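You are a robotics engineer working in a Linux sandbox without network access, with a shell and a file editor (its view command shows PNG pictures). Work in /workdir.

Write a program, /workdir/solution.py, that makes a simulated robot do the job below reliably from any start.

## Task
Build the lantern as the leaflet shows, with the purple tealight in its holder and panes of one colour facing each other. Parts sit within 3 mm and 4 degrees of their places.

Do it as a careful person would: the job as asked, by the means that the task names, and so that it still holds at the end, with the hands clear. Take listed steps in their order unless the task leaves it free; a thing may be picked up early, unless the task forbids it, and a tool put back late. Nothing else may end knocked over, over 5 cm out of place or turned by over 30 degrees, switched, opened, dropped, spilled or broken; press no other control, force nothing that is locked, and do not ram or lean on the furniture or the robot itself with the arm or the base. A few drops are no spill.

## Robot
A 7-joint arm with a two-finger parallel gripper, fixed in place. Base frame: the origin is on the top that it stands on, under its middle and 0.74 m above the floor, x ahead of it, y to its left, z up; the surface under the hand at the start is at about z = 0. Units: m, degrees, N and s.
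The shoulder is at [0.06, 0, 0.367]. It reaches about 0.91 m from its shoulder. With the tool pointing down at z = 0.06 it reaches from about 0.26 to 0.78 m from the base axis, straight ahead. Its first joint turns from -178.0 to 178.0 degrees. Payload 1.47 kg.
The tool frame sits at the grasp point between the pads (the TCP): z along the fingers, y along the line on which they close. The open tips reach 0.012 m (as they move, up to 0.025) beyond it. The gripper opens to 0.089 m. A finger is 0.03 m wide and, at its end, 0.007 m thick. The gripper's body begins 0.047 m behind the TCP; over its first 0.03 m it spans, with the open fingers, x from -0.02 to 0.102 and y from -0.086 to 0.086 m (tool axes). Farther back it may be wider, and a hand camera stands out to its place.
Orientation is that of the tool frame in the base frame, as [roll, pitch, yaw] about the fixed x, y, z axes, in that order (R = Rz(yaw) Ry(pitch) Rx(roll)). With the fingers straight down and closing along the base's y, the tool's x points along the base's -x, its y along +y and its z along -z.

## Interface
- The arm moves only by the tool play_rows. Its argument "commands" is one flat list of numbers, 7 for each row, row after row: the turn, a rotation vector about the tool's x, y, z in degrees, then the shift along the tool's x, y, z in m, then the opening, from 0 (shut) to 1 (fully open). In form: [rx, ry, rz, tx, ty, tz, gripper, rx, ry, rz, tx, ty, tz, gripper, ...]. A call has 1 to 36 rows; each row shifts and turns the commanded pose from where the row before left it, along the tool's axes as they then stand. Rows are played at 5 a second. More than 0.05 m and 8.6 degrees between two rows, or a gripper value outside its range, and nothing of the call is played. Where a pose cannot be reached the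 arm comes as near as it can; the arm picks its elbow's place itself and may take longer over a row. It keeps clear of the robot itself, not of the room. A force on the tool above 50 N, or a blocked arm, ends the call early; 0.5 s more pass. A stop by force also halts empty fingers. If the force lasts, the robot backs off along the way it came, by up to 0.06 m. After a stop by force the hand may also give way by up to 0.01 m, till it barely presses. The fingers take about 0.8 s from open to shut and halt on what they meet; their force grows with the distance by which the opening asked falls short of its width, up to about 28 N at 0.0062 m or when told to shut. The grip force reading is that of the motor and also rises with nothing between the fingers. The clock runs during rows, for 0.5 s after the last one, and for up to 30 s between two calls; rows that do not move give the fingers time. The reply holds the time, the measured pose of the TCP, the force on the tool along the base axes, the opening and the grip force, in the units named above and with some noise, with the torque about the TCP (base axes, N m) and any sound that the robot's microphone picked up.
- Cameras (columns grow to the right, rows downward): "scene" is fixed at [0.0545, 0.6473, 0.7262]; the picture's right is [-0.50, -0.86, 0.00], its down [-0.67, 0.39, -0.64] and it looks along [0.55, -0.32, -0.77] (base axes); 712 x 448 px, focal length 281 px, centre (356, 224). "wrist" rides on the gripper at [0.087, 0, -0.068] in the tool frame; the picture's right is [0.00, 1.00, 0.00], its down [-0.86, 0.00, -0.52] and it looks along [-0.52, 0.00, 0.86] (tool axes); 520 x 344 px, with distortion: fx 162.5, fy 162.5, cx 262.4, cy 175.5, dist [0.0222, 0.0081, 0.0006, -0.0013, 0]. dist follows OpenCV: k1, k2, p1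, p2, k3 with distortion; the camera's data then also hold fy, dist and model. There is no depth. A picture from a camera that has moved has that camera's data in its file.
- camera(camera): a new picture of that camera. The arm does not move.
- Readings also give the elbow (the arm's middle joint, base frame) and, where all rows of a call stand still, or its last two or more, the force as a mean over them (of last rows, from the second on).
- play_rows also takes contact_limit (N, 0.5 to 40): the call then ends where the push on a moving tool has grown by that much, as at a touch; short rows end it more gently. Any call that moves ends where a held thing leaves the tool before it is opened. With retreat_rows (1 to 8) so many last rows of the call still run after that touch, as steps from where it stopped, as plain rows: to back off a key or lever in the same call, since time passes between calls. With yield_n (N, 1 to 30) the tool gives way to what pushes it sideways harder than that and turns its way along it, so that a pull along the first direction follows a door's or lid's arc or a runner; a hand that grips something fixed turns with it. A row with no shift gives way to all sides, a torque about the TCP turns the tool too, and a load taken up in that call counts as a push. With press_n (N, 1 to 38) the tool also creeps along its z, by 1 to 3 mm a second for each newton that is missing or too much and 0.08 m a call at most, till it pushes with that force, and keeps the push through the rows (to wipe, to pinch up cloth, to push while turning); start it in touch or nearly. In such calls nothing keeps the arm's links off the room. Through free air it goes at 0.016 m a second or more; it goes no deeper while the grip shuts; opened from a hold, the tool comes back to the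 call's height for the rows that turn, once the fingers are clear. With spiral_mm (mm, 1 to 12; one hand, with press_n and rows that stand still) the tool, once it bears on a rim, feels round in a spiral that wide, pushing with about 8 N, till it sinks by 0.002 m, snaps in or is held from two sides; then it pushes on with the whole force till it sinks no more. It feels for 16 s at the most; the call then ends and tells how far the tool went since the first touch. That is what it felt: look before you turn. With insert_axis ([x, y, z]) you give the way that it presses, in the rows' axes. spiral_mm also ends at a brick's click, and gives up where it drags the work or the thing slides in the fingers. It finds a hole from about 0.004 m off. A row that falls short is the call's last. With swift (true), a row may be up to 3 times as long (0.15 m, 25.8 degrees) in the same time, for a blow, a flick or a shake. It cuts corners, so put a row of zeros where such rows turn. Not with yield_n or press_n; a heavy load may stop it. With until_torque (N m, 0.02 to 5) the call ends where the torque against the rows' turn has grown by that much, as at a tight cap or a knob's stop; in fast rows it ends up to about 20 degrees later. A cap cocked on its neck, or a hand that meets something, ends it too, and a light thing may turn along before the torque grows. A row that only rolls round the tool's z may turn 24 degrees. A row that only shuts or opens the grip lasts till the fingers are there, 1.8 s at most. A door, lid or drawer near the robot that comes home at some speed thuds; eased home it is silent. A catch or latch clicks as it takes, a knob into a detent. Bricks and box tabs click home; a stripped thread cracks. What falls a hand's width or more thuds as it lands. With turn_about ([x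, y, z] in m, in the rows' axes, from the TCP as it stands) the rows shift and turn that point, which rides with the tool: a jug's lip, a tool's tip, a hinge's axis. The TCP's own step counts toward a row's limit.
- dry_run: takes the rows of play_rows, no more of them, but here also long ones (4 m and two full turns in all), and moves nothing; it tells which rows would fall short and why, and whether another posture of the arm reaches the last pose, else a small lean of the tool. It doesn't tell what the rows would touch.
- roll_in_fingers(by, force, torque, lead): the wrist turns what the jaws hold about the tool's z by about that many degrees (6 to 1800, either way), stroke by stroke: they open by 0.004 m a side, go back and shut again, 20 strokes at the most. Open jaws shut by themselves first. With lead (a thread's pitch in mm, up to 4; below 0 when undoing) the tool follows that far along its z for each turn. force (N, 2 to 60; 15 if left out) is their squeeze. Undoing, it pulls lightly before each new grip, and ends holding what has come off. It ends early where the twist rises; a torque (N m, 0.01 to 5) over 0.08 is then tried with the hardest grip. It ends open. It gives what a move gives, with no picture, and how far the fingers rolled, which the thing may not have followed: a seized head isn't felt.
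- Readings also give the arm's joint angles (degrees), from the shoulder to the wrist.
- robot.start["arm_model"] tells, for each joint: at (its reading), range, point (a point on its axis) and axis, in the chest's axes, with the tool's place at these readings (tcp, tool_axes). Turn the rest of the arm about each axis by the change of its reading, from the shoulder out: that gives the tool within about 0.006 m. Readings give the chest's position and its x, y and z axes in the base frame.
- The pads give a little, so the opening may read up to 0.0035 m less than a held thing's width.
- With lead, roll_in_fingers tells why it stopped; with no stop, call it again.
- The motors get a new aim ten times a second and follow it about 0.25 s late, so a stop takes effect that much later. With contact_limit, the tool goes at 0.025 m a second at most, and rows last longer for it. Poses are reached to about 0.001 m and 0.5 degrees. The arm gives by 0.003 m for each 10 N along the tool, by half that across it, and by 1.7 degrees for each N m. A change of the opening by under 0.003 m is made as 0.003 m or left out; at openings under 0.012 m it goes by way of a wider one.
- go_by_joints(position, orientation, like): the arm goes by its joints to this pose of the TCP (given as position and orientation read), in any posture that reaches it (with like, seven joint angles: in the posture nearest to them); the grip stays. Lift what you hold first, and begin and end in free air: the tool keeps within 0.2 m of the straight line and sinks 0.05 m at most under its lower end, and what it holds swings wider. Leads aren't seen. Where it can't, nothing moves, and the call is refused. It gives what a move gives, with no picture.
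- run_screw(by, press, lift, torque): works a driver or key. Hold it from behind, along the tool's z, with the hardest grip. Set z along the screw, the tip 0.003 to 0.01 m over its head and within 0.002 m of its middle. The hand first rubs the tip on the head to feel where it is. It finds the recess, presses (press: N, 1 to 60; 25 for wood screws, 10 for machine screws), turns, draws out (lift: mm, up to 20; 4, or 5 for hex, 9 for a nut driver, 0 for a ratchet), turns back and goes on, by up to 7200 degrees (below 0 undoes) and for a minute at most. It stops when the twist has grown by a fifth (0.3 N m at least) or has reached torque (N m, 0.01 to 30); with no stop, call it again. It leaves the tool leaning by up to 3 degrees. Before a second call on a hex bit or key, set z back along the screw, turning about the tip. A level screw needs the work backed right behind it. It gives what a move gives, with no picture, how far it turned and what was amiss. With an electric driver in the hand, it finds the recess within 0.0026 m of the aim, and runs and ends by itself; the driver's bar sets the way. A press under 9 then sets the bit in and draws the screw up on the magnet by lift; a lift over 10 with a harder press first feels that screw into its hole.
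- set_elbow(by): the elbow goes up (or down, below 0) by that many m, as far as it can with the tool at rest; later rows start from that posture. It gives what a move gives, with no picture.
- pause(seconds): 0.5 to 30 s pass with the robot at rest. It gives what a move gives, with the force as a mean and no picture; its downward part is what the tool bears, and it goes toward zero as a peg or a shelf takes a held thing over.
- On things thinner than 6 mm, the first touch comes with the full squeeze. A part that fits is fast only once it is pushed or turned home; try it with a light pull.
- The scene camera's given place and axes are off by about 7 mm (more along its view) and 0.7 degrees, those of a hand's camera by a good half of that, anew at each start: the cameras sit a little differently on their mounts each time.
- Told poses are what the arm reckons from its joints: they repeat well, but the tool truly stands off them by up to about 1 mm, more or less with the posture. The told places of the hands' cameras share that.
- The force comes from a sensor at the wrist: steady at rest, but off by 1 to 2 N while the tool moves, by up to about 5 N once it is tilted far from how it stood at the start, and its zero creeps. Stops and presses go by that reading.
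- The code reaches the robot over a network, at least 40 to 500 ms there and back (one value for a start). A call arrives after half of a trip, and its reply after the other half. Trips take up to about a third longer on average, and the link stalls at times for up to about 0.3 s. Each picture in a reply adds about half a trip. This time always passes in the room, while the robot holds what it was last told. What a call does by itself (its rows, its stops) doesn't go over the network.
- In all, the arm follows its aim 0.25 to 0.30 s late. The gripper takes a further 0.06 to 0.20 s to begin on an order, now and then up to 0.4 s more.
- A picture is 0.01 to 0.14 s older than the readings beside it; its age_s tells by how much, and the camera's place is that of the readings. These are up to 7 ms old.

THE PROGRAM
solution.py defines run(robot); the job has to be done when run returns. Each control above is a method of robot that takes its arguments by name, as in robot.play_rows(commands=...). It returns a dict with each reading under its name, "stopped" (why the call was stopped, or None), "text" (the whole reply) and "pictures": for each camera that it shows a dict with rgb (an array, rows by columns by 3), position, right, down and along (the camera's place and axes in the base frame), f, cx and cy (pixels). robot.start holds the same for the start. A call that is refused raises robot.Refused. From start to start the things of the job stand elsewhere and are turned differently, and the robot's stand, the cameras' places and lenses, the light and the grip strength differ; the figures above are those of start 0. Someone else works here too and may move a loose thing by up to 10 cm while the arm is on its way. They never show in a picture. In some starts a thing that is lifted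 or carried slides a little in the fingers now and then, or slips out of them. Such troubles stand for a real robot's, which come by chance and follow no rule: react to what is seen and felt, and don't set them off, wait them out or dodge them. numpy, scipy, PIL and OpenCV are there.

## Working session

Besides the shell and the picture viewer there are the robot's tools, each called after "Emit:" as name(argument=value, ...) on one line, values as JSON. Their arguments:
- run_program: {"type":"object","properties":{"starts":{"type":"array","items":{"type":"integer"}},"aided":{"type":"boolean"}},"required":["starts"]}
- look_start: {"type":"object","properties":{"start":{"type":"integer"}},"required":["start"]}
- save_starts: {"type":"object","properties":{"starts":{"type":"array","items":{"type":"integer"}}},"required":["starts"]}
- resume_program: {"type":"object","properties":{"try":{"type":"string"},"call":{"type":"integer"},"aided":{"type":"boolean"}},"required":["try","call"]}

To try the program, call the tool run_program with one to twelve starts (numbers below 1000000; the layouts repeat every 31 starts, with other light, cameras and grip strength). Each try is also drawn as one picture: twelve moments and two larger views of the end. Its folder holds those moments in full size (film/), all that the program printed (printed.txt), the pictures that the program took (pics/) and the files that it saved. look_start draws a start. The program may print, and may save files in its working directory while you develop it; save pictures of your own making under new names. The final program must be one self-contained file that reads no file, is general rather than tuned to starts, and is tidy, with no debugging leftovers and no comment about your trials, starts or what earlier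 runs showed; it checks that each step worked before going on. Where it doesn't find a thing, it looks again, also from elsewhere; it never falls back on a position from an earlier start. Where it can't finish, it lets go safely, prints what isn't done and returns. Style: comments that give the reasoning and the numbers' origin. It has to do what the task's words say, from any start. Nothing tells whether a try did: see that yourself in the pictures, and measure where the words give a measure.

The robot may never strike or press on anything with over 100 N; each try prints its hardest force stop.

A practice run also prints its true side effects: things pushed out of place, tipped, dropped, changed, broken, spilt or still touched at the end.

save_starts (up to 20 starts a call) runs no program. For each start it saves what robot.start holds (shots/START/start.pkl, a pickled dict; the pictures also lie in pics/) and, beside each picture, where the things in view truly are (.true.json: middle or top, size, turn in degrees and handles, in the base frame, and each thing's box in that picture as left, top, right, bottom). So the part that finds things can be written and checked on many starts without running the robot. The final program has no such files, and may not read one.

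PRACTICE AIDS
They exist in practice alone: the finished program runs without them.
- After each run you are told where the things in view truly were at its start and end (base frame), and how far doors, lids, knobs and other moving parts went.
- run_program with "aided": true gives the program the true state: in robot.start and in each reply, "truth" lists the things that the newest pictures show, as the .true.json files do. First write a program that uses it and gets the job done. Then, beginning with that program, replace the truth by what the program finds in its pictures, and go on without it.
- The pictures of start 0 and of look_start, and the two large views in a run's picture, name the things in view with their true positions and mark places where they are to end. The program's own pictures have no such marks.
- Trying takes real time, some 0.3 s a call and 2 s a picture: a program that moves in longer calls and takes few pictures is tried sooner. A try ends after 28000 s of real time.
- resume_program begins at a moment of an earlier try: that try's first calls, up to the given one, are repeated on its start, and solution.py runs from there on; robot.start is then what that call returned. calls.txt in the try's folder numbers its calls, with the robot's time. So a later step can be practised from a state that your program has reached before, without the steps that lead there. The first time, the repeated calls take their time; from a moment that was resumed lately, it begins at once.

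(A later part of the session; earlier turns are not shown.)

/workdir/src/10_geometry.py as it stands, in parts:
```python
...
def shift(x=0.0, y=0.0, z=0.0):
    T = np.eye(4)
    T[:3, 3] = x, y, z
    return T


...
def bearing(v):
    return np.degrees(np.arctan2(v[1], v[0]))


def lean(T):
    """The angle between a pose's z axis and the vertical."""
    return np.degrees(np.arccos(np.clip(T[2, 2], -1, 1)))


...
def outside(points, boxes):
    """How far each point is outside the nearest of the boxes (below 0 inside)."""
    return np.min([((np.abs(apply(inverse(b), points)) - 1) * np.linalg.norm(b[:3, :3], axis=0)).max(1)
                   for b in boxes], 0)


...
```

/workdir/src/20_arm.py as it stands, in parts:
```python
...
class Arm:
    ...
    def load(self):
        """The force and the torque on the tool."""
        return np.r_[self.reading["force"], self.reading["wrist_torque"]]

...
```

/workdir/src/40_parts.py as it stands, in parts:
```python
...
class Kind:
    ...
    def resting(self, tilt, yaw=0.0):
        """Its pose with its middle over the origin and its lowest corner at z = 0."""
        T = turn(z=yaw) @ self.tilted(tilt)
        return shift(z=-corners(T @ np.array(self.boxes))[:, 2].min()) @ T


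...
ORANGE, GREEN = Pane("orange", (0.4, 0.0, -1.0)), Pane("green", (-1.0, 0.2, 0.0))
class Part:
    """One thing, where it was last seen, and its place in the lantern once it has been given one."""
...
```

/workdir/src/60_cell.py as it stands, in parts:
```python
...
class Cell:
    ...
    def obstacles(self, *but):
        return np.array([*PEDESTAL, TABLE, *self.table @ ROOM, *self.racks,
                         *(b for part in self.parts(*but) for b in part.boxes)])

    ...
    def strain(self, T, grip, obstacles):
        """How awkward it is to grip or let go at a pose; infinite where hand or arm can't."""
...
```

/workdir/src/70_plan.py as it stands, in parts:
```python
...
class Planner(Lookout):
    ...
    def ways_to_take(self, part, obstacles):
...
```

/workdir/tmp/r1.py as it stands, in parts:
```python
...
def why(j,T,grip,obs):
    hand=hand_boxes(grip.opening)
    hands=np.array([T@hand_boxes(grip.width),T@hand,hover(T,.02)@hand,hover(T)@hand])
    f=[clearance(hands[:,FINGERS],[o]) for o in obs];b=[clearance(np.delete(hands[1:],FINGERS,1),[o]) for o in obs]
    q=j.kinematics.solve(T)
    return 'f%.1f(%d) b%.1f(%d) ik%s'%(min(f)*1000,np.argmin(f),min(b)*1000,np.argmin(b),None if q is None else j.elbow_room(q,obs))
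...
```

```bash
cd /workdir; cat src/40_parts.py src/65_lookout.py
```

```text
# --------------------------------------------------------------------------
# The kit. Sizes were measured in close-ups; each part's origin is the middle of its underside.
# --------------------------------------------------------------------------

DARK = (-1.0, -1.0, -1.0)
CORNER = 0.046          # the posts stand this far from the lantern's middle, both ways
QUARTERS = (0, 90, 180, 270)
ALL_ROUND = range(0, 360, 15)
SLIGHT = (0, 10, -10, 20, -20, 30, -30)
STEEP = (*SLIGHT, 40, 50, 60)       # the other way, the camera meets the table at 35 degrees

# The tool's pose in a part's frame, what the jaws close on, their gap going in, and a cost.
Grip = namedtuple("Grip", "pose width opening cost")


def grips(places, width, pitches, spare=0.010, cost=0.0):
    """Grips with the jaws along y of each place, and the fingers' lowest corner level with it.

    The more the hand is pitched, the nearer that corner comes to the place, so that the pads
    cover the part as far down as they do with an upright hand.
    """
    found = []
    for place, pitch in itertools.product(places, pitches):
        corner = np.copysign(FINGER_WIDTH / 2, pitch)
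        aside = corner * max(0.0, 1 - abs(pitch) / 45) ** 2
        pose = place @ shift(x=-aside) @ hand_down(0, pitch) @ shift(corner, 0, -fingertip(width))
        found.append(Grip(pose, width, min(FULL_GAP, width + 2 * spare), cost + abs(pitch) / 10))
    return found


def turned(angles, pose=np.eye(4)):
    return [turn(z=angle) @ pose for angle in angles]


def crosswise(faces, depth):
    """Places `depth` behind the middle plane of a lying part, for a hand that faces either way."""
    return [face @ way for face in faces for way in turned((0, 180), shift(z=-depth))]


def fitting(boxes, choices):
    """The grips with which a part stays 3 mm clear of the hand's body and its inner links."""
    def palm(gap):
        return [*hand_boxes(gap)[8:], box((-0.018, 0.018), (-0.05, 0.05), (-0.06, fingertip(gap) - 0.048))]

    return [grip for grip in choices if clearance(boxes, grip.pose @ palm(grip.opening)) > 0.003]


def outline_edges(body, eye, spacing):
    rows = box_edges(body, eye, spacing)
    return rows[rows[:, 6:].any(1)]


class Kind:
    """What is known of one sort of thing.

    boxes     its outline, for finding it and for keeping clear of it
    material  its colour; `tone` is a mix of red, green and blue that is higher on it than round it
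    tilts     the angles about its x at which it may lie; `yaws` and `levels` give the rest
    spread    how far a pose found by colour may be off, along and about its own axes
    alike     the turns about its z that leave it the same; `flip` does so end over end
    footing   the piece of rack that holds it while it stands, with its foot at the height `racked`
    play      how far it may sit off its place in the lantern, along and about its own axes
    proof     the share of its edges that has to be found there: between that by chance and in truth
    entry     how far it goes into its seat from the first touch
    slack     how far short of its seat it may stop and yet be in, since it can slide in the fingers
    push      the force in N at which lowering it ends
    lift      how far it is raised before it is carried off
    drops     the heights over its seat from which it may be let go
    stands    the tilts at which it may be set down to be gripped anew
    """
    lift, drops, stands = 0.035, (0.0,), (0,)
    count, tone, footing, flip, alike, push = 1, None, None, None, (0,), 4
    tilts, yaws, levels = (0,), (0,), (0, 0.01, 0.022)
    spread = (0.006, 0.006, 0.006, 10, 10, 6)
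    racked, play, proof = None, (0.0005, 0.0005, 0.0002, 0.3, 0.3, 0.3), 0.55

    @property
    def middle(self):
        return self.height / 2

    def colour(self, tilt):
        return self.material

    def righted(self, pose, views, screens):
        """The pose, turned over if it has the same outline that way and the views show it so."""
        return pose

    def tilted(self, x=0.0, y=0.0):
        """A turn about its middle."""
        return shift(z=self.middle) @ turn(x, y) @ shift(z=-self.middle)

    def resting(self, tilt, yaw=0.0):
        """Its pose with its middle over the origin and its lowest corner at z = 0."""
        T = turn(z=yaw) @ self.tilted(tilt)
        return shift(z=-corners(T @ np.array(self.boxes))[:, 2].min()) @ T


class Leaflet(Kind):
    """A card that faces its own -y and leans back on a stand."""
    name, height, material, tone = "leaflet", 0.265, "paper", (1.0, 0, 0)
    boxes = [shift(y=-0.07) @ turn(x=-28) @ box((-0.21, 0.21), (0, 0.006), (0, 0.3))]
    footing = box((-0.21, 0.21), (-0.06, 0.125), (0, 0.012))
    yaws, levels, spread = range(-130, -49, 4), (0,), (0.02, 0.02, 0.0005, 0.1, 0.1, 6)

    def edges(self, eye):
        return outline_edges(self.boxes[0], eye, 0.015)


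class Board(Kind):
    name, count, height, material, tone = "board", 2, 0.009, "pine", (1.0, 0, -1.0)
    boxes = [box((-0.11, 0.11), (-0.13, 0.13), (0, 0.009))]
    yaws, levels, spread = range(0, 180, 5), (0,), (0.02, 0.02, 0.0002, 0.05, 0.05, 5)

    def edges(self, eye):
        return outline_edges(self.boxes[0], eye, 0.012)


class Base(Kind):
    name, height, material, tone = "base", 0.026, "slate", DARK
    boxes = [box((-0.063, 0.063), (-0.063, 0.063), (0.004, 0.026))]     # it stands on 4 mm feet
    yaws, levels, spread = range(0, 90, 6), (0.004,), (0.01, 0.01, 0.0002, 0.05, 0.05, 5)

    def edges(self, eye):
        return box_edges(self.boxes[0], eye, 0.006)


class Lantern(Base):
    """The room that the whole lantern takes, to aim the camera at."""
    name, height = "lantern", 0.14
    boxes = [box((-0.063, 0.063), (-0.063, 0.063), (0, 0.14))]


class Disc(Kind):
    """A round part. Upside down, it is stood on its rim first, and turned on from there."""
    alike, tilts, stands, yaws = ALL_ROUND, (0, 90), (0, 90), range(0, 180, 20)

    def __init__(self, diameter, tips):
        self.radius = diameter / 2
        self.boxes = disc(self.radius, (0, self.height))
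        upside_down = shift(z=self.height - 0.003) @ turn(x=180)
        self.grips = (grips(turned(ALL_ROUND, shift(z=tips)), diameter, STEEP)
                      + grips(turned(ALL_ROUND, upside_down), diameter, STEEP))

    def edges(self, eye):
        """Its outline: the far half of the end that shows, and the near half of one that doesn't."""
        rows = []
        for z, out in (0, -1), (self.height, 1):
            side = -1 if out * (eye[2] - z) > 0 else 1
            rows.append(ring_edges(self.radius, z, eye, side, count=48) + np.r_[np.zeros(8), out])
        return np.vstack(rows)

    def righted(self, pose, views, screens):
        face = np.vstack([ring_edges(radius, self.height, count=16)[:, :3] for radius in (0.008, 0.016)])

        def votes(T):
            facing = [view for view in views if steepness(apply(inverse(T), view.eye)) > 0.3]
            return sum(np.clip(self.like_top(view.colours(apply(T, face)) + 6), -1, 1)
                       for view in facing if view.sees(apply(T, face), screens).all())

        return max(pose, pose @ self.tilted(180), key=votes)


class Holder(Disc):
    name, height, material, tone = "holder", 0.014, "brass", (0.35, 0.35, -1.0)
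    entry, slack = 0.004, 0.012     # too shallow a seat to be told by touch

    def edges(self, eye):
        floor = ring_edges(0.0195, 0.006, eye, -1, outward=0)
        return np.vstack([super().edges(eye), floor]) if steepness(eye) > 0.5 else super().edges(eye)

    def like_top(self, colours):
        """The underside is even to about 20 %; the hollow has shades twice as dark as others."""
        return np.log2(np.ptp(np.log(colours[:, 1])) / 0.35 + 1e-3)


class Tealight(Disc):
    name, height, material, tone = "tealight", 0.015, "purple", (0.3, -1.0, 0.7)
    entry, slack, tilts = 0.008, 0.0055, (0, 90, 180)

    def colour(self, tilt):
        return "purple" if tilt < 45 else "tin"

    def edges(self, eye):
        """The wax if it shows. The tin is a mirror, so it may be lighter or darker than the table."""
        if steepness(eye) > 0.3:
            return ring_edges(0.0185, self.height)
        if steepness(eye) < -0.3:
            return ring_edges(0.0178, 0, outward=0)
        return super().edges(eye) * np.r_[np.ones(6), np.zeros(3)]

    def like_top(self, colours):
        """The wax has about 30 % more blue than green, the tin none."""
        return np.median(np.log(colours[:, 2] / colours[:, 1])) / 0.13 - 1


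class Post(Kind):
    """Its grooves face its own -x and -y."""
    name, count, height, material, tone = "post", 4, 0.13, "walnut", DARK
    entry, slack, push = 0.016, 0.008, 9    # it takes some force to slide down the socket's chamfer
    boxes = [box((-0.008, 0.008), (-0.008, 0.008), (0, 0.13))]
    footing = box((-0.016, 0.016), (-0.016, 0.016), (-0.01, 0.015))
    racked, play, proof = 0.011, (0.0001, 0.0001, 0.0001, 1, 1, 0.3), 0.5
    flip, stands = shift(z=0.13) @ turn(*180 * unit(45)), (0, 90)
    tilts, yaws = range(0, 91, 15), range(0, 360, 8)
    # From above; the same with the pads' edges only, where it leans on another post; and crosswise.
    grips = [grip for x, cost in ((0, 0), (0.011, 6), (-0.011, 6))
             for grip in grips(turned(QUARTERS, shift(x, 0, 0.1)), 0.016, SLIGHT, cost=cost)] + [
        grip for z, cost in ((0.105, 2), (0.12, 4), (0.085, 4), (0.065, 5))
        for grip in grips(crosswise(turned(QUARTERS, shift(z=z) @ turn(y=90)), 0.006), 0.016, STEEP, cost=cost)]
    grips = fitting(boxes, grips)

    def edges(self, eye):
        return outline_edges(self.boxes[0], eye, 0.003)


class Pane(Kind):
    """Taken by its faces, or by its long edges where it has fallen flat."""
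    count, height, alike = 2, 0.105, (0, 180)
    entry, slack = 0.114, 0.024
    drops = 0.0, 0.035, 0.05, 0.065     # held by its edges, it has to slide the last of its way
    boxes = [box((-0.042, 0.042), (-0.0015, 0.0015), (0, 0.105))]
    footing = box((-0.047, 0.047), (-0.009, 0.009), (-0.01, 0.018))
    racked = 0.009
    flip, stands = shift(z=0.105) @ turn(y=180), (90,)
    tilts, yaws = range(0, 91, 15), range(0, 360, 8)
    grips = grips(turned(alike, shift(z=0.08)), 0.003, SLIGHT) + [
        grip for z, cost in ((0.088, 7), (0.07, 8), (0.0525, 9)) for depth, more in ((0.007, 0), (0.0015, 2))
        for grip in grips(crosswise(turned((0, 180), shift(z=z) @ turn(x=90) @ turn(z=90)), depth),
                          0.084, STEEP, cost=cost + more)]
    grips = fitting(boxes, grips)

    def __init__(self, colour, tone):
        self.name, self.material, self.tone = colour + " pane", colour, tone

    def edges(self, eye):
        return outline_edges(self.boxes[0], eye, 0.004)


class Frame(Kind):
    """Wider than the jaws, so it is taken by a wall, with one finger in its round hole."""
    name, height, material, tone = "top frame", 0.011, "walnut", DARK
    entry, slack, push = 0.009, 0.005, 8
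    lift = 0.022        # it may lie partly under the pedestal's plate
    slab = box((-0.062, 0.062), (-0.062, 0.062), (0, 0.011))
    boxes = turned(QUARTERS, box((-0.062, 0.062), (0.028, 0.062), (0, 0.011)))
    alike, yaws, levels = QUARTERS, range(0, 90, 6), (0, 0.012, 0.024, 0.135)
    # The finger has to be in the middle of the hole, or it wedges the frame askew. On its board
    # the frame lies on 7 mm rails, so the tips can pass its underside.
    grips = [Grip(wall @ hand_down(heading, pitch) @ shift(z=depth - fingertip(0.038)), 0.038, 0.048, cost)
             for wall in turned(QUARTERS, shift(0, 0.043, 0.0055)) for heading in (0, 180)
             for pitch, depth, cost in ((0, 0.0075, 0), (0, 0.0035, 2), (10, 0.0065, 3), (-10, 0.0065, 3),
                                        (10, 0.002, 6), (-10, 0.002, 6), (20, 0.0045, 7), (-20, 0.0045, 7))]

    def edges(self, eye):
        return np.vstack([box_edges(self.slab, eye, 0.006), ring_edges(0.028, 0.011, outward=0)])


class Cap(Kind):
    """Taken by its knob. Fallen onto that, it is taken by its rim and tipped back onto its plug."""
    name, height, material, tone = "cap", 0.045, "copper", (1.0, -1.0, -0.8)
    entry, slack, push = 0.007, 0.005, 8        # this push also presses the frame home
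    boxes = disc(0.038, (0, 0.012)) + disc(0.026, (0.012, 0.024)) + disc(0.009, (0.024, 0.045))
    alike, levels, proof = ALL_ROUND, (0, 0.01, 0.022, 0.137), 0.5
    tilts, yaws, stands = (0, 130), range(0, 360, 20), (0, 40, 60)
    grips = grips(turned(ALL_ROUND, shift(z=0.029)), 0.02, STEEP) + grips(
        crosswise(turned(ALL_ROUND, shift(z=0.008) @ turn(y=90)), 0.006), 0.076, SLIGHT, cost=8)

    def edges(self, eye):
        if eye[2] < 0:
            return np.vstack([ring_edges(0.038, 0.007), ring_edges(0.0265, 0)])
        rim, side = ring_edges(0.038, 0.0085), unit(bearing(eye) + 90)
        knob = [(*(0.01 * way + (0, 0, z)), 0, 0, 1, 0, 0, 0)
                for way in (side, -side) for z in np.linspace(0.031, 0.04, 4)]
        behind = -0.8 if steepness(eye) > 0.45 else 0.0       # the knob or the dome hides the rest
        return np.vstack([rim[rim[:, 6:] @ unit(bearing(eye)) > behind],
                          knob, ring_edges(0.0085, 0.0445, eye, -1, count=20)])


LEAFLET, BOARD, BASE, LANTERN = Leaflet(), Board(), Base(), Lantern()
# The fingertips stay 1 mm above the rim of the recess that each disc goes into.
HOLDER, TEALIGHT = Holder(0.046, tips=0.005), Tealight(0.038, tips=0.008)
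POST, FRAME, CAP = Post(), Frame(), Cap()
ORANGE, GREEN = Pane("orange", (0.4, 0.0, -1.0)), Pane("green", (-1.0, 0.2, 0.0))


class Part:
    """One thing, where it was last seen, and its place in the lantern once it has been given one."""

    def __init__(self, kind, pose, place=None):
        self.kind, self.pose, self.place = kind, pose, place

    @property
    def boxes(self):
        return list(self.pose @ np.array(self.kind.boxes))

    @property
    def footing(self):
        standing = self.kind.footing is not None and lean(self.pose) < 6
        return [self.pose @ self.kind.footing] if standing else []

    @property
    def middle(self):
        return apply(self.pose, (0, 0, self.kind.middle))

    @property
    def poses(self):
        """Its pose, and the one end over end if that leaves it the same."""
        return [self.pose] if self.kind.flip is None else [self.pose, self.pose @ self.kind.flip]

    def level(self):
        """Lays it exactly on the table or a board, if it is seen to lie there within 2.5 mm."""
        axis = np.argmax(np.abs(self.pose[2, :3]))
        tilt = np.degrees(np.cross(self.pose[:3, axis] * np.sign(self.pose[2, axis]), (0, 0, 1)))
        flat = shift(*self.middle) @ turn(*tilt) @ shift(*-self.middle)
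        seen = corners(self.boxes)
        for height in (0, BOARD.height):
            step = shift(z=height - apply(flat, seen)[:, 2].min()) @ flat
            if np.abs(apply(step, seen) - seen).max() < 0.0025 and seen[:, 2].max() < 0.06:
< truncated lines 319-387 >
...ace for part in self.built]
        return [place for place in self.places if place not in filled and kind in (None, place.kind)]

    def survey(self, stagger):
        """Finds everything on the table, and sees what is built in."""
        self.clutter = TALL
        views = self.look_over_table(stagger)
        volume = Volume(views, self.table, PEDESTAL)
        self.locate_base(volume)
        leaflet = volume.find(LEAFLET, 1)
        if not leaflet:
            raise Trouble("the leaflet was not found")
        self.fixed = leaflet + volume.find(BOARD, 2)
        grid, bareness = volume.bareness()
        note("found fixed", *[f"{p.rating:.2f}/{err(p)}" for p in self.fixed])
        volume = Volume(views, self.table, [*PEDESTAL, *opaque(leaflet)])
        self.find_loose(volume, leaflet)
        self.clutter, before = LOW, list(self.built)
        if len(self.built) == 1 and self.calibrate(self.look_round(self.base, (-135, -45, 45, 135))) < 0.5:
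            raise Trouble("the base is not where it was seen")
        if len(self.built) > 1 or self.unsure:
            self.check_lantern(2 * stagger)
        if self.built != before:
            self.find_loose(volume, leaflet)
        strange = outside(grid, [b for part in self.parts() for b in part.boxes + part.footing]) > 0.03
        self.spots = grid[bareness > 0.07]
        self.heaps = [shift(*point) @ HEAP for point in grid[strange & (bareness < -0.01)]]
        # A part that stays hidden may come into view as others go, so it holds up only its own step.
        for place in self.open_places()[:None if self.stuck < 2 else 1]:
            if sum(part.kind is place.kind for part in self.loose) < len(self.open_places(place.kind)):
                raise Trouble(f"one {place.kind.name} was not found")

    def find_loose(self, volume, leaflet):
        self.loose = []
        for kind in HOLDER, TEALIGHT, CAP, FRAME, ORANGE, GREEN, POST:      # the least mistakable first
            known = leaflet + self.built + self.loose
            for part in volume.find(kind, len(self.open_places(kind)), known, self.odds):
                part.pose = next(iter(self.racked_poses(part)), part.pose)
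                note("found", kind.name, part.rating, err(part))
                self.loose.append(part)
        # A rack stays when its part is taken, and runs on from one post to the next.
        racks = [b for part in self.loose + self.taken for b in part.footing]
        posts = [b for part in self.loose + self.taken if part.kind is POST for b in part.footing]
        racks += [shift(*(B - A)[:3, 3] / 2) @ A
                  for A, B in itertools.combinations(posts, 2) if 0.01 < distance(A, B) < 0.06]
        self.racks = [b for b in racks if any(clearance(b, board.boxes) < 0 for board in self.fixed[1:])]

    def odds(self, part):
        """A thing can lean or lie in many more ways than stand, so such poses fit more often by chance."""
        tilt = min(lean(part.pose), 45 if part.kind.flip is None else 180 - lean(part.pose))
        doubts = sum(np.linalg.norm(part.middle - other.middle) < 0.015
                     for other in self.doubted if other.kind is part.kind)
        likely = np.interp(tilt, (8, 20, 70, 85), (1, 0.6, 0.6, 1))
        if self.racked_poses(part):
            # Seen through panes, their rack looks like posts; the real ones have a board of their own.
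            among_panes = any(distance(part.pose, other.pose) < 0.15 for other in self.loose
                              if isinstance(other.kind, Pane) and other.footing)
            likely = 0.5 if among_panes and part.kind is POST else 2.0
        return likely * 0.5 ** doubts

    def racked_poses(self, part):
        """What stands on a board, or in a socket, is square to that and at a known height."""
        x, y = part.middle[:2]
        unders = [board for board in self.fixed[1:] if outside([(x, y, 0.006)], board.boxes) < 0.005]
        in_base = np.abs(apply(inverse(self.base.pose), part.middle)[:2])
        if part.kind is POST and np.linalg.norm(in_base - CORNER) < 0.008:
            unders = [self.base]
        poses = []
        for pose, under in itertools.product(part.poses, unders):
            if part.kind.racked and lean(pose) < 8:
                spin = wrap(bearing((inverse(under.pose) @ pose)[:3, 0]), 90)
                poses.append(shift(x, y, part.kind.racked) @ turn(z=bearing(pose[:3, 0]) - spin))
        return poses

    def usual_poses(self, part):
        """How such a part mostly rests near its pose, and how far it may be off from that."""
        kind, pose = part.kind, part.pose
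        levels = [shift(*part.middle[:2], z) for z in (0, BOARD.height)]
        usual = [(racked, (0.003, 0.003, 0.0001, 1.5, 1.5, 0.2)) for racked in self.racked_poses(part)]
        if kind.alike is ALL_ROUND and not 12 < lean(pose) < 150:       # flat on the table or a board
            flat = kind.resting(180 * (lean(pose) > 90))
            usual += [(T @ flat, (0.003, 0.003, 0.0002, 0.2, 0.2, 1)) for T in levels
                      if abs(T[2, 3] + kind.middle - part.middle[2]) < 0.005]
        if kind is POST and 20 < lean(pose) < 160:              # on one of its faces
            usual += [(pose @ turn(z=wrap(bearing(pose[2]), 90)), (0.003, 0.003, 0.005, 3, 3, 0.3))]
        if kind.flip is not None and 80 < lean(pose) < 100 and part.middle[2] < 0.025:      # lying flat
            flat = kind.resting(90, bearing(pose[:3, 2]) + 90)
            usual += [(T @ flat, (0.003, 0.0002, 0.005, 0.2, 3, 0.2)) for T in levels]
        return usual

    def locate_base(self, volume):
        found = volume.find(BASE, 1)
        note("found base", *[f"{p.rating:.2f}/{err(p)}" for p in found])
        if len(self.built) > 1:
            # With a lantern on it little of its colour shows, so its old place is tried as well.
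            spins = [bearing((inverse(self.base.pose) @ part.pose)[:3, 0]) for part in found]
            guesses = [part.pose @ turn(z=wrap(spin, 90) - spin) for part, spin in zip(found, spins)]
            self.refit_built(self.base, volume.views, guesses)
        elif found:
            self.built = found
            self.calibrate(volume.views)
        else:
            raise Trouble("the base was not found")

    def calibrate(self, views):
        """Fits the base and the error of the camera's told place together.

        The base lies flat on the table, so views from all round leave no doubt about either.
        The error's spread is that of the camera's mount, from the robot's description.
        """
        self.base.pose, share = fit(BASE, self.base.pose, views, BASE.spread, self.screens(self.base),
                                    WIDE, mount_spread=(0.003, 0.003, 0.007, 0.4, 0.4, 0.4))
        note("calibrated", self.mount_error[:3] * 1000, self.mount_error[3:], share, err(self.base))
        return share

    def refit_built(self, part, views, guesses=(), least=0.0):
        """Moves the lantern to where one of its flat parts is seen, if enough of that shows.

        In its right place half of its edges are found or more; by chance, up to a third.
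        A move by less than `least` is put down to the measurement.
        """
        screens = self.screens(part)
        views = [view for view in views if (view.eye - part.middle)[2] > 0.07]
        if sum(len(shown_edges(part.kind, part.pose, view, screens)) for view in views) < 25:
            return
        pose, share = max((fit(part.kind, guess, views, BASE.spread, screens, reaches)
                           for guess in (part.pose, *guesses) for reaches in (NARROW, WIDE)), key=by_share)
        note("  lantern moved", (pose - part.pose)[:3, 3] * 1000, rotvec(pose @ inverse(part.pose))[2], share, err(Part(part.kind, pose)))
        if share < 0.35:
            raise Trouble("the lantern is not where it was")
        step = pose @ inverse(part.pose)
        if share > 0.55 and np.abs(corners(step @ part.boxes) - corners(part.boxes)).max() > least:
            for built in self.built:
                built.pose = step @ built.pose

    def sits(self, part, views, screens):
        """Fits a part within the play of its place, and tells whether it is seen there."""
        kind = part.kind
        part.pose = seat = self.base.pose @ part.place.pose
        if isinstance(kind, Pane):
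            note("  sits", kind.name, pane_step(part, views, screens), err(part))
            return pane_step(part, views, screens) > 0.2       # an empty place reads under 0.1
        # A post can lean by 3 degrees in its socket, which is too far for one fit to follow.
        tilts = [2.2 * unit(angle) for angle in range(0, 360, 45) if kind is POST]
        fits = []
        for tilt in [np.zeros(3), *tilts]:
            pivot = seat @ shift(z=0.008) @ turn(*tilt)
            pose, share = fit(kind, pivot @ shift(z=-0.008), views, kind.play, screens, TIGHT, pivot)
            fits.append((pose, share - 0.06 * tilt.any()))
        part.pose, share = max(fits, key=by_share)
        note("  sits", kind.name, share, apply(inverse(seat) @ part.pose, (0, 0, kind.height)) * 1000, err(part))
        if part in self.built:      # what has gone in seldom comes out again
            return share > kind.proof - 0.1
        if kind is POST:
            pose, clear = face_grooves(part.pose, views, screens)
            note("    grooves", clear, np.allclose(pose, part.pose))
            if clear > 0.12 and not np.allclose(pose, part.pose):
                return False
        return share > kind.proof

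    def check_lantern(self, stagger=0):
        """Measures where the lantern stands and how its posts lean, and sees what has gone in."""
        room = Part(LANTERN if self.built_in(TEALIGHT) else BASE, self.base.pose)
        views = self.look_round(room, (stagger - 120, stagger, stagger + 120))
        self.refit_built(self.base, views)
        for place in list(self.unsure):
            part = Part(place.kind, self.base.pose @ place.pose, place)
            itself = [other for other in self.loose
                      if other.kind is part.kind and np.linalg.norm(other.middle - part.middle) < 0.02]
            if self.sits(part, views, self.screens(*itself)):
                self.loose = [other for other in self.loose if other not in itself]
                self.built.append(part)
                self.unsure.remove(place)
                self.stuck = 0
        for post in self.built_in(POST):
            # Once panes are in, they hold the posts and hide many of their edges.
            if not self.sits(post, views, self.screens(post)) and self.built[-1].kind is POST:
                self.built.remove(post)
                self.loose.append(post)
                self.unsure.append(post.place)

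    def inspect(self, part):
        """Measures a loose part's pose from close by; False if a post's grooves don't show."""
        kind = part.kind
        views = self.look_round(part, (-120, 0, 120) if kind.alike is ALL_ROUND else (-60, 0, 60))
        self.measure(part, views)
        if kind is not POST:
            return True
        for side in (None, 180, 120, -120):
            if side is not None:
                views += filter(None, [self.look_at(part, side)])
            part.pose, clear = face_grooves(part.pose, views, self.screens(part))
            note("  grooves", clear, err(part))
            if clear > 0.07:
                return True
        return False

    def measure(self, part, views):
        """Fits a part from several guesses, since an edge may be taken for its neighbour."""
        kind, screens = part.kind, self.screens(part)
        part.pose, spread = kind.righted(part.pose, views, screens), (0.005, 0.005, 0.005, 5, 5, 5)
        guesses = [shift(z=z) @ part.pose for z in (0, -0.006, 0.006)]
        if kind.alike is ALL_ROUND:     # these often rest on a board's edge, tilted by up to 25 degrees
            guesses += [part.pose @ kind.tilted(*18 * unit(a)[:2]) for a in range(0, 360, 60)]
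            spread = (0.005, 0.005, 0.005, 20, 20, 1)
        elif kind.flip is not None:
            guesses += [part.pose @ shift(z=z) for z in (-0.012, 0.012)]
        if kind is POST:                # its outline changes little as it turns about its length
            guesses += [part.pose @ turn(z=angle) for angle in (22, 45, 67)]
        pose, share = max((fit(kind, guess, views, spread, screens, reaches)
                           for guess in guesses for reaches in (NARROW, WIDE)), key=by_share)
        note("measured", kind.name, share, err(Part(kind, pose)), len(views))
        usual = [fit(kind, guess, views, play, screens, reaches) for reaches in (NARROW, WIDE)
                 for guess, play in self.usual_poses(part) + self.usual_poses(Part(kind, pose))]
        if usual: note("  usual", max(usual, key=by_share)[1], err(Part(kind, max(usual, key=by_share)[0])))
        # A fit that is free in every way finds up to a tenth more edges by chance.
        pose, share = max([(pose, share - 0.12), *usual], key=by_share)
        if share < 0.37:
            self.doubted.append(part)
            raise Trouble(f"the {kind.name} is not where it was seen")
        part.pose = kind.righted(pose, views, screens)
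        part.level()

    def measure_held(self, view):
        """Held by its round hole or by thin edges, a part turns and shifts by some degrees and mm."""
        kind, tool, fits = self.held.kind, view.tool, []
        jaws = shift(*tool[:3, 3]) @ turn(z=bearing(tool[:3, 1]) - 90)
        in_jaws = inverse(jaws) @ tool @ inverse(self.grip.pose)
        # So near the camera a pixel is 0.5 mm, and the grain of the wood shows as edges too.
        twists = [turn(z=a) if kind is FRAME else turn(y=2 * a) for a in (0, -3, 3)]
        for along, twist, reaches in itertools.product((0, -0.005, 0.005), twists, (WIDE, (20, 12, *WIDE))):
            pivot = jaws @ shift(along) @ twist
            fits.append(fit(kind, pivot @ in_jaws, [view], (0.004, 0.001, 0.002, 1, 2, 3), (), reaches, pivot))
        pose, share = max(fits, key=by_share)
        note("  held", (pose - tool @ inverse(self.grip.pose))[:3, 3] * 1000, rotvec(pose @ self.grip.pose @ inverse(tool)), share, err(Part(kind, pose)))
        if share > 0.5:
            self.grip = self.grip._replace(pose=inverse(pose) @ tool)

    def expect(self, part):
        """Makes sure, with the hand over it, that nobody has moved a part since it was measured."""
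        kind, view, screens = part.kind, self.picture(), self.screens(part)
        if len(shown_edges(kind, part.pose, view, screens)) > 25:
            pose, share = fit(kind, part.pose, [view], (0.002, 0.002, 0.002, 2, 2, 2), screens)
            note("  expect", (Part(kind, pose).middle - part.middle) * 1000, share)
            if share < 0.3 or np.linalg.norm(Part(kind, pose).middle - part.middle) > 0.005:
                raise Trouble(f"the {kind.name} has been moved")
```

```bash
cd /workdir; cat tmp/t12.py tmp/state.py tmp/r1.py; cat tmp/rec.py tmp/aid.py
```

```text
from r1 import *
j=load('030_start31_85');part=[p for p in j.loose if p.kind is GREEN][0];obs=j.obstacles(part)
print(len(obs),[(p.kind.name,len(p.boxes)) for p in j.parts(part)],len(j.racks),len(j.heaps))
S=j.seats(GREEN)[0];print(S[:3,3])
seen=set()
for g in GREEN.grips:
    a=round(180-lean(g.pose))
    if g.width>.08 and a<75 and abs(g.cost-7-(90-a)/10)<.01:
        T=shift(z=.067)@S@g.pose;print(a,'head %.0f'%bearing(T[:3,0]),'cam z %.2f'%T[2,0],why(j,T,g,obs),'%.1f'%j.strain(T,g,obs))
from data import *
import data
def load(name,quiet=True):
    s=pickle.load(open('/workdir/tmp/state_%s.pkl'%name,'rb'))
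    class R:
        start=s['start']
    Job.__init__.__globals__.update(note=(lambda *a:None) if quiet else print,err=lambda p:'')
    j=Job(R);K={k.name:k for k in (LEAFLET,BOARD,BASE,HOLDER,TEALIGHT,POST,FRAME,CAP,ORANGE,GREEN)}
    j.arm.reading,j.arm.aim,j.table,j.racks,j.spots=s['reading'],s['aim'],s['table'],s['racks'],s['spots'];j.mount_error[:]=s['mount'];j.clutter=LOW;j.heaps=s.get("heaps",[])
    for k in ('fixed','loose','built'): setattr(j,k,[Part(K[n],T,None if i is None else j.places[i]) for n,T,i in s[k]])
    return j
from state import *
import collections
def why(j,T,grip,obs):
    hand=hand_boxes(grip.opening)
    hands=np.array([T@hand_boxes(grip.width),T@hand,hover(T,.02)@hand,hover(T)@hand])
    f=[clearance(hands[:,FINGERS],[o]) for o in obs];b=[clearance(np.delete(hands[1:],FINGERS,1),[o]) for o in obs]
    q=j.kinematics.solve(T)
    return 'f%.1f(%d) b%.1f(%d) ik%s'%(min(f)*1000,np.argmin(f),min(b)*1000,np.argmin(b),None if q is None else j.elbow_room(q,obs))
if __name__=='__main__':
    j=load(sys.argv[1]);part=min((p for p in j.loose if 20<lean(p.pose)<160),key=lambda p:p.middle[2])
    obs=j.obstacles(part);print(part.pose,len(obs),len(j.racks),[(p.kind.name,len(p.boxes)) for p in j.parts(part)])
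    for pose,g in itertools.product(part.poses,part.kind.grips):
        T=pose@g.pose
        if T[2,2]<-.4: print(T[:3,3],'lean %.0f'%(180-lean(T)),'head %.0f'%bearing(T[:3,0]),g.width,why(j,T,g,obs),'%.1f'%j.strain(T,g,obs))


class Recorder:
    def __init__(s, robot):
        s._r = robot; s.start = robot.start; s.Refused = robot.Refused; s.log = [("start", {}, robot.start)]
    def __getattr__(s, name):
        def call(**kw):
            try: r = getattr(s._r, name)(**kw)
            except s.Refused as e:
                s.log.append((name, kw, str(e))); raise
            s.log.append((name, kw, r if name == "camera" else {k: v for k, v in r.items() if k != "pictures"})); return r
        return call
    def save(s):
        import pickle
        blob = pickle.dumps(s.log)
        for i in range(0, len(blob), 38000000): open("log.%02d" % (i // 38000000), "wb").write(blob[i:i + 38000000])

NOTES=[]
def note(*a):
    f=lambda v: ('%.2f'%v if isinstance(v,float) else '['+' '.join('%.1f'%x for x in np.ravel(v))+']' if isinstance(v,(np.ndarray,list)) else str(v))
    NOTES.append('%d '%(len(REC.log)-1)+' '.join(f(v) for v in a))
KINDS={'lantern base':BASE,'candle holder':HOLDER,'purple tealight':TEALIGHT,'corner post':POST,'top frame':FRAME,'chimney cap':CAP,'orange pane':ORANGE,'green pane':GREEN,'post board':BOARD,'pane board':BOARD,'lantern leaflet':LEAFLET}
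def err(part):
    if not hasattr(REC,'log'): return ''
    """estimate less the truth, from the newest pictures that show the part"""
    best=None;n=0
    for name,kw,r in REC.log[::-1]:
        if name!='camera': continue
        n+=1
        for t in r.get('truth',[]):
            if KINDS.get(t['name']) is part.kind and t.get('size'):
                d=(part.middle-t['centre'])*1000
                if best is None or np.linalg.norm(d)<np.linalg.norm(best[0])-1: best=d,t
        if n>=8 or (best and np.linalg.norm(best[0])<20): break
    if not best: return '<L%.0f>'%lean(part.pose)
    d,t=best
    return '<%.0f %.0f %.0f L%.0f/%d%s>'%(*(d.round()+0),lean(part.pose),t['tilt'],' y%.1f'%wrap(bearing(part.pose[:3,0])-t['yaw'],360 if part.kind is POST else 90) if part.kind.alike is not ALL_ROUND and lean(part.pose)<20 else '')
_run=run
def run(robot):
    global REC
    import traceback,time
    REC=Recorder(robot)
    try: _run(REC)
    except Exception as e:
        note(traceback.format_exc()[-300:]);print(NOTES[-1])
    finally:
        note('cpu',time.process_time());REC.save();open('notes.txt','w').write('\n'.join(NOTES)+'\n')
```

```bash
cd /workdir; sed -n 315,366p src/40_parts.py; sed -n 1,24p src/65_lookout.py; cd tmp; export OMP_NUM_THREADS=1; time python t12.py
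```

```text
        seen = corners(self.boxes)
        for height in (0, BOARD.height):
            step = shift(z=height - apply(flat, seen)[:, 2].min()) @ flat
            if np.abs(apply(step, seen) - seen).max() < 0.0025 and seen[:, 2].max() < 0.06:
                self.pose = step @ self.pose
                return
        self.pose = shift(z=max(0.0, -seen[:, 2].min() - MM)) @ self.pose


def leaflet_places():
    """Every part's place in the base's frame, in the leaflet's order."""
    sockets = turned(QUARTERS, shift(CORNER, CORNER, 0.010))
    sides = turned(QUARTERS, shift(0, CORNER, 0.026))
    steps = {HOLDER: [shift(z=0.022)], TEALIGHT: [shift(z=0.028)], POST: sockets, ORANGE: sides[::2],
             GREEN: sides[1::2], FRAME: [shift(z=0.131)], CAP: [shift(z=0.1355)]}
    return [Part(kind, pose) for kind, poses in steps.items() for pose in poses]


def carried(kind, grip):
    """A held part's boxes in the tool's frame."""
    return inverse(grip.pose) @ np.array(kind.boxes)


def opaque(parts):
    """The boxes that hide what is behind them; panes are seen through."""
    return [b for part in parts if not isinstance(part.kind, (Pane, Board)) for b in part.boxes]


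def face_grooves(pose, views, others):
    """Turns a post's pose by quarters so that its -x and -y are the faces with the dark stripe.

    Also returns how clear that is: the stripe's depth on the less clear pair of faces.
    """
    along = np.linspace(0.03, 0.115, 12)
    stripes = np.zeros((4, 2))
    for view, (face, angle) in itertools.product(views, enumerate(QUARTERS)):
        T = pose @ turn(z=angle)
        eye = apply(inverse(T), view.eye)
        square_on = eye[0] / np.hypot(*eye[:2])
        middle, left, right = (apply(T, lattice(0.008, y, along)) for y in (0, -0.005, 0.005))
        seen = view.sees(middle, others)
        if square_on > 0.4 and seen.any():
            middle, left, right = (view.colours(p[seen]).sum(1) for p in (middle, left, right))
            darker = np.median(1 - middle / np.minimum(left, right).clip(1))
            stripes[face] += np.array([darker, 1]) * seen.sum() * square_on ** 2
    # One of two opposite faces has a groove; it reads 30 to 60 % darker, a plain face 0 %.
    grooved = (stripes[:, 0] - 0.12 * stripes[:, 1]) / (stripes[:, 1] + 2)
    score = [grooved[(k + 2) % 4] + grooved[(k + 3) % 4] - grooved[k] - grooved[(k + 1) % 4]
             for k in range(4)]
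    return pose @ turn(z=90 * np.argmax(score)), np.abs(grooved[:2] - grooved[2:]).min()


class Lookout(Cell):
    """Keeps what is known of the parts true to what the hand's camera shows."""

    def __init__(self, robot):
        super().__init__(robot)
        self.places = leaflet_places()
        self.unsure = []        # the open places that a part may have got into
        self.doubted = []       # finds that a closer look has not borne out
        self.taken = []         # parts as they stood when they were drawn from their racks
        self.spots = []         # free spots on the table
        self.stuck = 0          # setbacks since a part last went in

    @property
    def base(self):
        return self.built[0]

    def built_in(self, kind):
        return [part for part in self.built if part.kind is kind]

    def open_places(self, kind=None):
        filled = [part.place for part in self.built]
        return [place for place in self.places if place not in filled and kind in (None, place.kind)]

    def survey(self, stagger):
43 [('leaflet', 1), ('board', 1), ('board', 1), ('cap', 12), ('top frame', 4), ('base', 1), ('holder', 4), ('tealight', 4), ('post', 1), ('post', 1), ('post', 1), ('post', 1), ('orange pane', 1), ('orange pane', 1), ('green pane', 1)] 0 68
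[0.53 0.01 0.03]
70 head 36 cam z 0.94 f16.9(39) b19.4(42) ikNone inf
60 head 36 cam z 0.87 f16.2(39) b27.2(37) ikNone inf
70 head -144 cam z -0.94 f16.9(39) b-0.0(42) ikNone inf
60 head -144 cam z -0.87 f16.2(39) b4.8(42) ikNone inf
50 head -144 cam z -0.77 f17.8(39) b12.8(38) ikNone inf
40 head -144 cam z -0.64 f21.6(36) b28.2(38) ikTrue 0.3
30 head -144 cam z -0.50 f27.9(36) b30.0(0) ikTrue 0.4
70 head -144 cam z 0.94 f16.9(39) b30.0(0) ikNone inf
60 head -144 cam z 0.87 f16.2(39) b30.0(0) ikTrue 3.0
70 head 36 cam z -0.94 f16.9(39) b30.0(0) ikNone inf
60 head 36 cam z -0.87 f16.2(39) b30.0(0) ikTrue 1.6
50 head 36 cam z -0.77 f17.8(39) b30.0(0) ikTrue 0.0
40 head 36 cam z -0.64 f21.7(39) b30.0(0) ikTrue 0.0
30 head 36 cam z -0.50 f28.0(39) b30.0(0) ikTrue 0.0
real	0m1.069s
user	0m0.925s
sys	0m0.133s
```

```bash
cd /workdir/tmp; export OMP_NUM_THREADS=1; cat > t13.py <<'E'
from r1 import *
j=load('030_start31_85');part=[p for p in j.loose if p.kind is GREEN][0];obs=j.obstacles(part)
kind=GREEN
spots = j.spots[outside(j.spots, [b for other in j.loose for b in other.boxes]) > 0.09]
reach = np.linalg.norm((spots - j.kinematics.shoulder)[:, :2], axis=1)
order = np.argsort(4 * abs(reach - 0.45) + np.linalg.norm(spots - part.middle, axis=1))
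print(part.middle,spots[order[:9:3]],len(spots))
spot=spots[order[0]]
for yaw in range(0,360,45):
    there=Part(kind,shift(*spot)@kind.resting(90,yaw))
    w=j.ways_to_take(there,obs)
    print(yaw,len(w),collections.Counter((round(180-lean(g.pose)),round(180-lean(p@g.pose))) for c,p,g in w))
there=Part(kind,shift(*spot)@kind.resting(90,0))
for pose,g in itertools.product(there.poses,kind.grips):
    T=pose@g.pose
    if T[2,2]<-.4 and 180-lean(g.pose)<65 and abs(g.cost-7-(180-lean(T))/10)<.01: print('lean %.0f'%(180-lean(T)),'head %.0f'%bearing(T[:3,0]),'camz %.2f'%T[2,0],why(j,T,g,obs),'%.1f'%j.strain(T,g,obs))
E
time python t13.py
```

```text
[ 0.38 -0.33  0.  ] [[ 0.34 -0.48  0.  ]
 [ 0.34  0.34  0.  ]
 [ 0.37  0.23  0.  ]] 48
0 45 Counter({(90, 0): 17, (100, 10): 10, (80, 10): 7, (70, 20): 6, (110, 20): 5})
45 26 Counter({(90, 0): 10, (100, 10): 6, (80, 10): 4, (70, 20): 3, (110, 20): 3})
90 42 Counter({(90, 0): 17, (100, 10): 10, (80, 10): 6, (110, 20): 5, (70, 20): 4})
135 59 Counter({(90, 0): 15, (100, 10): 12, (110, 20): 12, (80, 10): 11, (70, 20): 9})
180 47 Counter({(90, 0): 19, (100, 10): 10, (80, 10): 7, (70, 20): 6, (110, 20): 5})
225 27 Counter({(90, 0): 11, (100, 10): 6, (80, 10): 4, (70, 20): 3, (110, 20): 3})
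270 44 Counter({(90, 0): 19, (100, 10): 10, (80, 10): 6, (110, 20): 5, (70, 20): 4})
315 59 Counter({(90, 0): 15, (100, 10): 12, (110, 20): 12, (80, 10): 11, (70, 20): 9})
lean 30 head -90 camz -0.50 f-2.6(3) b-83.5(4) ikFalse inf
lean 30 head 90 camz 0.50 f-0.7(3) b-83.5(4) ikFalse inf
lean 40 head 90 camz 0.64 f-0.9(3) b-112.4(4) ikNone inf
lean 50 head 90 camz 0.77 f-1.1(3) b-137.4(4) ikNone inf
lean 60 head 90 camz 0.87 f-2.1(4) b-157.1(4) ikNone inf
lean 30 head 90 camz -0.50 f-2.8(3) b5.2(3) ikTrue inf
lean 30 head -90 camz 0.50 f-0.7(3) b30.0(0) ikTrue inf
lean 40 head -90 camz 0.64 f-0.9(3) b27.8(3) ikTrue inf
lean 50 head -90 camz 0.77 f-1.0(3) b21.8(3) ikTrue inf
lean 60 head -90 camz 0.87 f-1.2(3) b5.0(3) ikNone inf
real	0m2.791s
user	0m2.621s
sys	0m0.122s
```

```bash
cd /workdir; cat src/20_arm.py
```

```text
# --------------------------------------------------------------------------
# The robot
# --------------------------------------------------------------------------

FULL_GAP, FINGER_WIDTH = 0.089, 0.03

# The plate that carries the arm and the scene camera's pole, measured in the scene pictures.
PEDESTAL = [box((-0.145, 0.14), (-0.142, 0.22), (0.062, 0.102)),
            box((-0.01, 0.13), (-0.07, 0.07), (0.1, 0.45)),
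            box((-0.15, -0.07), (0.12, 0.2), (0.1, 0.9))]


def fingertip(gap):
    """How far the tips reach beyond the TCP: they swing on 55 mm links, from 12 to 25 mm."""
    sideways = 0.0355 - (FULL_GAP - gap) / 2
    return np.sqrt(0.055 ** 2 - sideways ** 2) - 0.030


def hand_boxes(gap):
    """The hand's outline in the tool frame, from its data sheet and from side views of it."""
    tip, inner = fingertip(gap), gap / 2
    knuckle = 0.088 - 0.4 * (FULL_GAP - gap)
    finger = [box((-0.0155, 0.0155), (inner, inner + 0.007), (tip - 0.015, tip)),
              box((-0.017, 0.017), (inner, inner + 0.015), (tip - 0.067, tip - 0.015)),
              shift(0, inner + 0.015, tip - 0.044) @ turn(x=-35)           # the link flares out
              @ box((-0.018, 0.018), (0, 0.038), (-0.018, 0)),
              box((-0.018, 0.018), (inner, knuckle), (-0.095, tip - 0.065))]
    return np.array(finger + [turn(z=180) @ b for b in finger] + [
        box((-0.024, 0.024), (-0.053, 0.053), (-0.08, -0.047)),      # body, front
        box((-0.034, 0.034), (-0.053, 0.053), (-0.13, -0.08)),       # body, back
        box((-0.04, 0.04), (-0.055, 0.055), (-0.3, -0.13)),          # flange and wrist
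        box((-0.056, -0.03), (-0.017, 0.017), (-0.135, -0.078)),     # block behind the body
        box((0.03, 0.108), (-0.025, 0.025), (-0.135, -0.052))])      # camera and its strut


class Kinematics:
    """Joint angles for a tool pose, so that a move is known to be possible before it starts."""

    def __init__(self, start):
        model = start["arm_model"]
        self.at = np.array(model["at"])
        self.points = np.array(model["point"]) + start["chest position"]
        self.axes = np.array(model["axis"])
        self.limits = np.array(model["range"])
        self.tool = shift(*(np.array(model["tcp"]) + start["chest position"]))
        self.tool[:3, :3] = Rotation.from_matrix(np.transpose(model["tool_axes"])).as_matrix()
        self.shoulder = self.points[0]
        self.limits += 6.0, -6.0
        # The elbow is straight at 23 degrees, where the arm follows its rows badly; it has to
        # fold almost to its stop for things beside the pedestal.
        self.limits[3] = 44.0, self.limits[3, 1] + 4.0
        self.limits[1, 0] = -50.0       # farther back, the elbow nears the pole behind the arm
        self.limits[5, 0] = -64.0       # from about -75 on, the hand meets the forearm

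    def azimuth(self, point):
        return bearing(np.asarray(point) - self.shoulder)

    def forward(self, joints):
        """The tool's pose, a point on each joint's axis, and these axes."""
        turns = Rotation.from_rotvec(self.axes * np.radians(joints - self.at)[:, None]).as_matrix()
        R, p, points, axes = np.eye(3), np.zeros(3), [], []
        for point, axis, step in zip(self.points, self.axes, turns):
            points.append(R @ point + p)
            axes.append(R @ axis)
            R = R @ step
            p = points[-1] - R @ point
        T = shift(*p)
        T[:3, :3] = R
        return T @ self.tool, np.array(points), np.array(axes)

    def forearm(self, joints):
        """A box round the forearm and the wrist's motor, which lie along the fifth joint's axis."""
        _, points, axes = self.forward(joints)
        T = shift(*points[5])
        T[:3, :3] = np.column_stack([axes[5], np.cross(axes[4], axes[5]), axes[4]])
        return T @ box((-0.06, 0.06), (-0.045, 0.045), (-0.25, 0.045))

    def solve(self, T, seed=None):
        """Joint angles with the elbow up that keep clear of their limits, or None."""
        if seed is None:
            azimuth = self.azimuth(T[:3, 3] - 0.25 * T[:3, 2])
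            seed = [azimuth, 10, 0, 115, 0, 55, wrap(azimuth - bearing(T[:3, 1]) - 90)]
        joints = np.array(seed, float)
        upright = np.array([0, 0, 1, 0, 1, 0, 0])     # joints 3 and 5 swing the elbow sideways
        for n in range(40):
            now, points, axes = self.forward(joints)
            twist = cv2.Rodrigues(T[:3, :3] @ now[:3, :3].T)[0][:, 0]
            error = np.r_[T[:3, 3] - now[:3, 3], 0.3 * twist]
            if np.linalg.norm(error) < 3e-4:
                break
            J = np.vstack([np.cross(axes, now[:3, 3] - points).T, 0.3 * axes.T])
            pseudo = J.T @ np.linalg.inv(J @ J.T + 1e-4 * np.eye(6))
            wish = -0.5 * upright * np.radians(joints) * (n < 8)
            step = np.degrees(pseudo @ (error - J @ wish) + wish)
            joints += step * min(1.0, 25 / (np.abs(step).max() + 1e-9))
        else:
            return None
        joints[6] = wrap(joints[6])
        inside = (joints > self.limits[:, 0]).all() and (joints < self.limits[:, 1]).all()
        return joints if inside and abs(joints[2]) < 70 and abs(joints[4]) < 100 else None


class Arm:
    """Moves to absolute poses, by way of the robot's relative rows."""

    def __init__(self, robot):
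        self.robot = robot
        self.kinematics = Kinematics(robot.start)
        self.reading = robot.start
        self.aim = self.pose
        self.opening = 1.0

    @property
    def pose(self):
        T = shift(*self.reading["position"])
        T[:3, :3] = Rotation.from_euler("xyz", self.reading["orientation"], degrees=True).as_matrix()
        return T

    @property
    def gap(self):
        return self.reading["finger_gap"]

    @property
    def joints(self):
        return np.array(self.reading["joint angles"])

    @property
    def load(self):
        """The force and the torque on the tool."""
        return np.r_[self.reading["force"], self.reading["wrist_torque"]]

    def follow(self, poses, **options):
        """Plays one row for each pose. Returns why the robot stopped, or None."""
        rows = []
        for before, after in zip([self.aim] + poses, poses):
            step = inverse(before) @ after
            rows.append([*rotvec(step), *step[:3, 3], self.opening])
        for first in range(0, len(rows), 36):
            commands = [float(v) for row in rows[first:first + 36] for v in row]
            self.reading = self.robot.play_rows(commands=commands, **options)
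            self.aim = poses[min(first + 36, len(rows)) - 1]
            stopped = self.reading["stopped"]
            # Guarded rows fall short without a word; under their guards the arm gives by 3 mm at most.
            short = "contact_limit" in options and distance(self.pose, self.aim) > 0.008
            if not stopped and (short or "out of reach" in self.reading["text"]):
                stopped = "out of reach"
            if stopped:
                self.aim = self.pose
                return stopped
        return None

    def line(self, T, step=0.02, **options):
        return self.follow(steps(self.aim, T, step), **options)

    def swing(self, T, first, last, hop_size):
        """Goes to T along the straight line between two sets of joint angles.

        It goes in hops so short that the robot has no other way than the one that was checked.
        Rows may have left the arm in another posture; then it takes the first one in place.
        """
        hops = int(np.max(np.abs(last - first) / (1, 1, 1, 1, 1, 1, 2.7)) / hop_size) + 1
        for hop in range(int(np.abs(first - self.joints).max() < 20), hops + 1):
            like = first + (last - first) * hop / hops
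            goal = T if hop == hops else self.kinematics.forward(like)[0]
            angles = Rotation.from_matrix(goal[:3, :3]).as_euler("xyz", degrees=True)
            try:
                self.reading = self.robot.go_by_joints(
                    position=goal[:3, 3].tolist(), orientation=angles.tolist(), like=like.tolist())
                stopped = self.reading["stopped"]
                self.aim = self.pose if stopped else goal
            except self.robot.Refused:      # by its joints it keeps farther off the pedestal
                note("refused", like)
                stopped = self.line(goal)
            if stopped:
                return stopped
        return None

    def stand_up(self):
        """Leaves the start posture, which may have the wrist at its stop and the elbow aside."""
        self.line(shift(z=0.35 - self.aim[2, 3]) @ self.aim)
        self.line(self.aim @ turn(z=-self.joints[6] / 2))
        if abs(self.joints[2]) > 15:
            self.reading = self.robot.set_elbow(by=0.3)
            self.aim = self.pose

    def settle(self, T, point=(0, 0, 0), tolerance=0.35 * MM):
        """Nudges the tool until the readings put `point` of its frame over its place at T.

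        The joints stick and then jump by about 0.5 mm, so only half of the error is taken out
        at a time.
        """
        for _ in range(8):
            error = apply(self.pose, point) - apply(T, point)
            if np.linalg.norm(error[:2]) < tolerance and abs(error[2]) < 2 * tolerance:
                break
            self.aim = between(T, self.pose, 0.5)
            self.line(T, step=0.004)

    def grip(self, gap):
        self.opening = float(np.clip(gap / FULL_GAP, 0, 1))
        return self.follow([self.aim] * 2)
```

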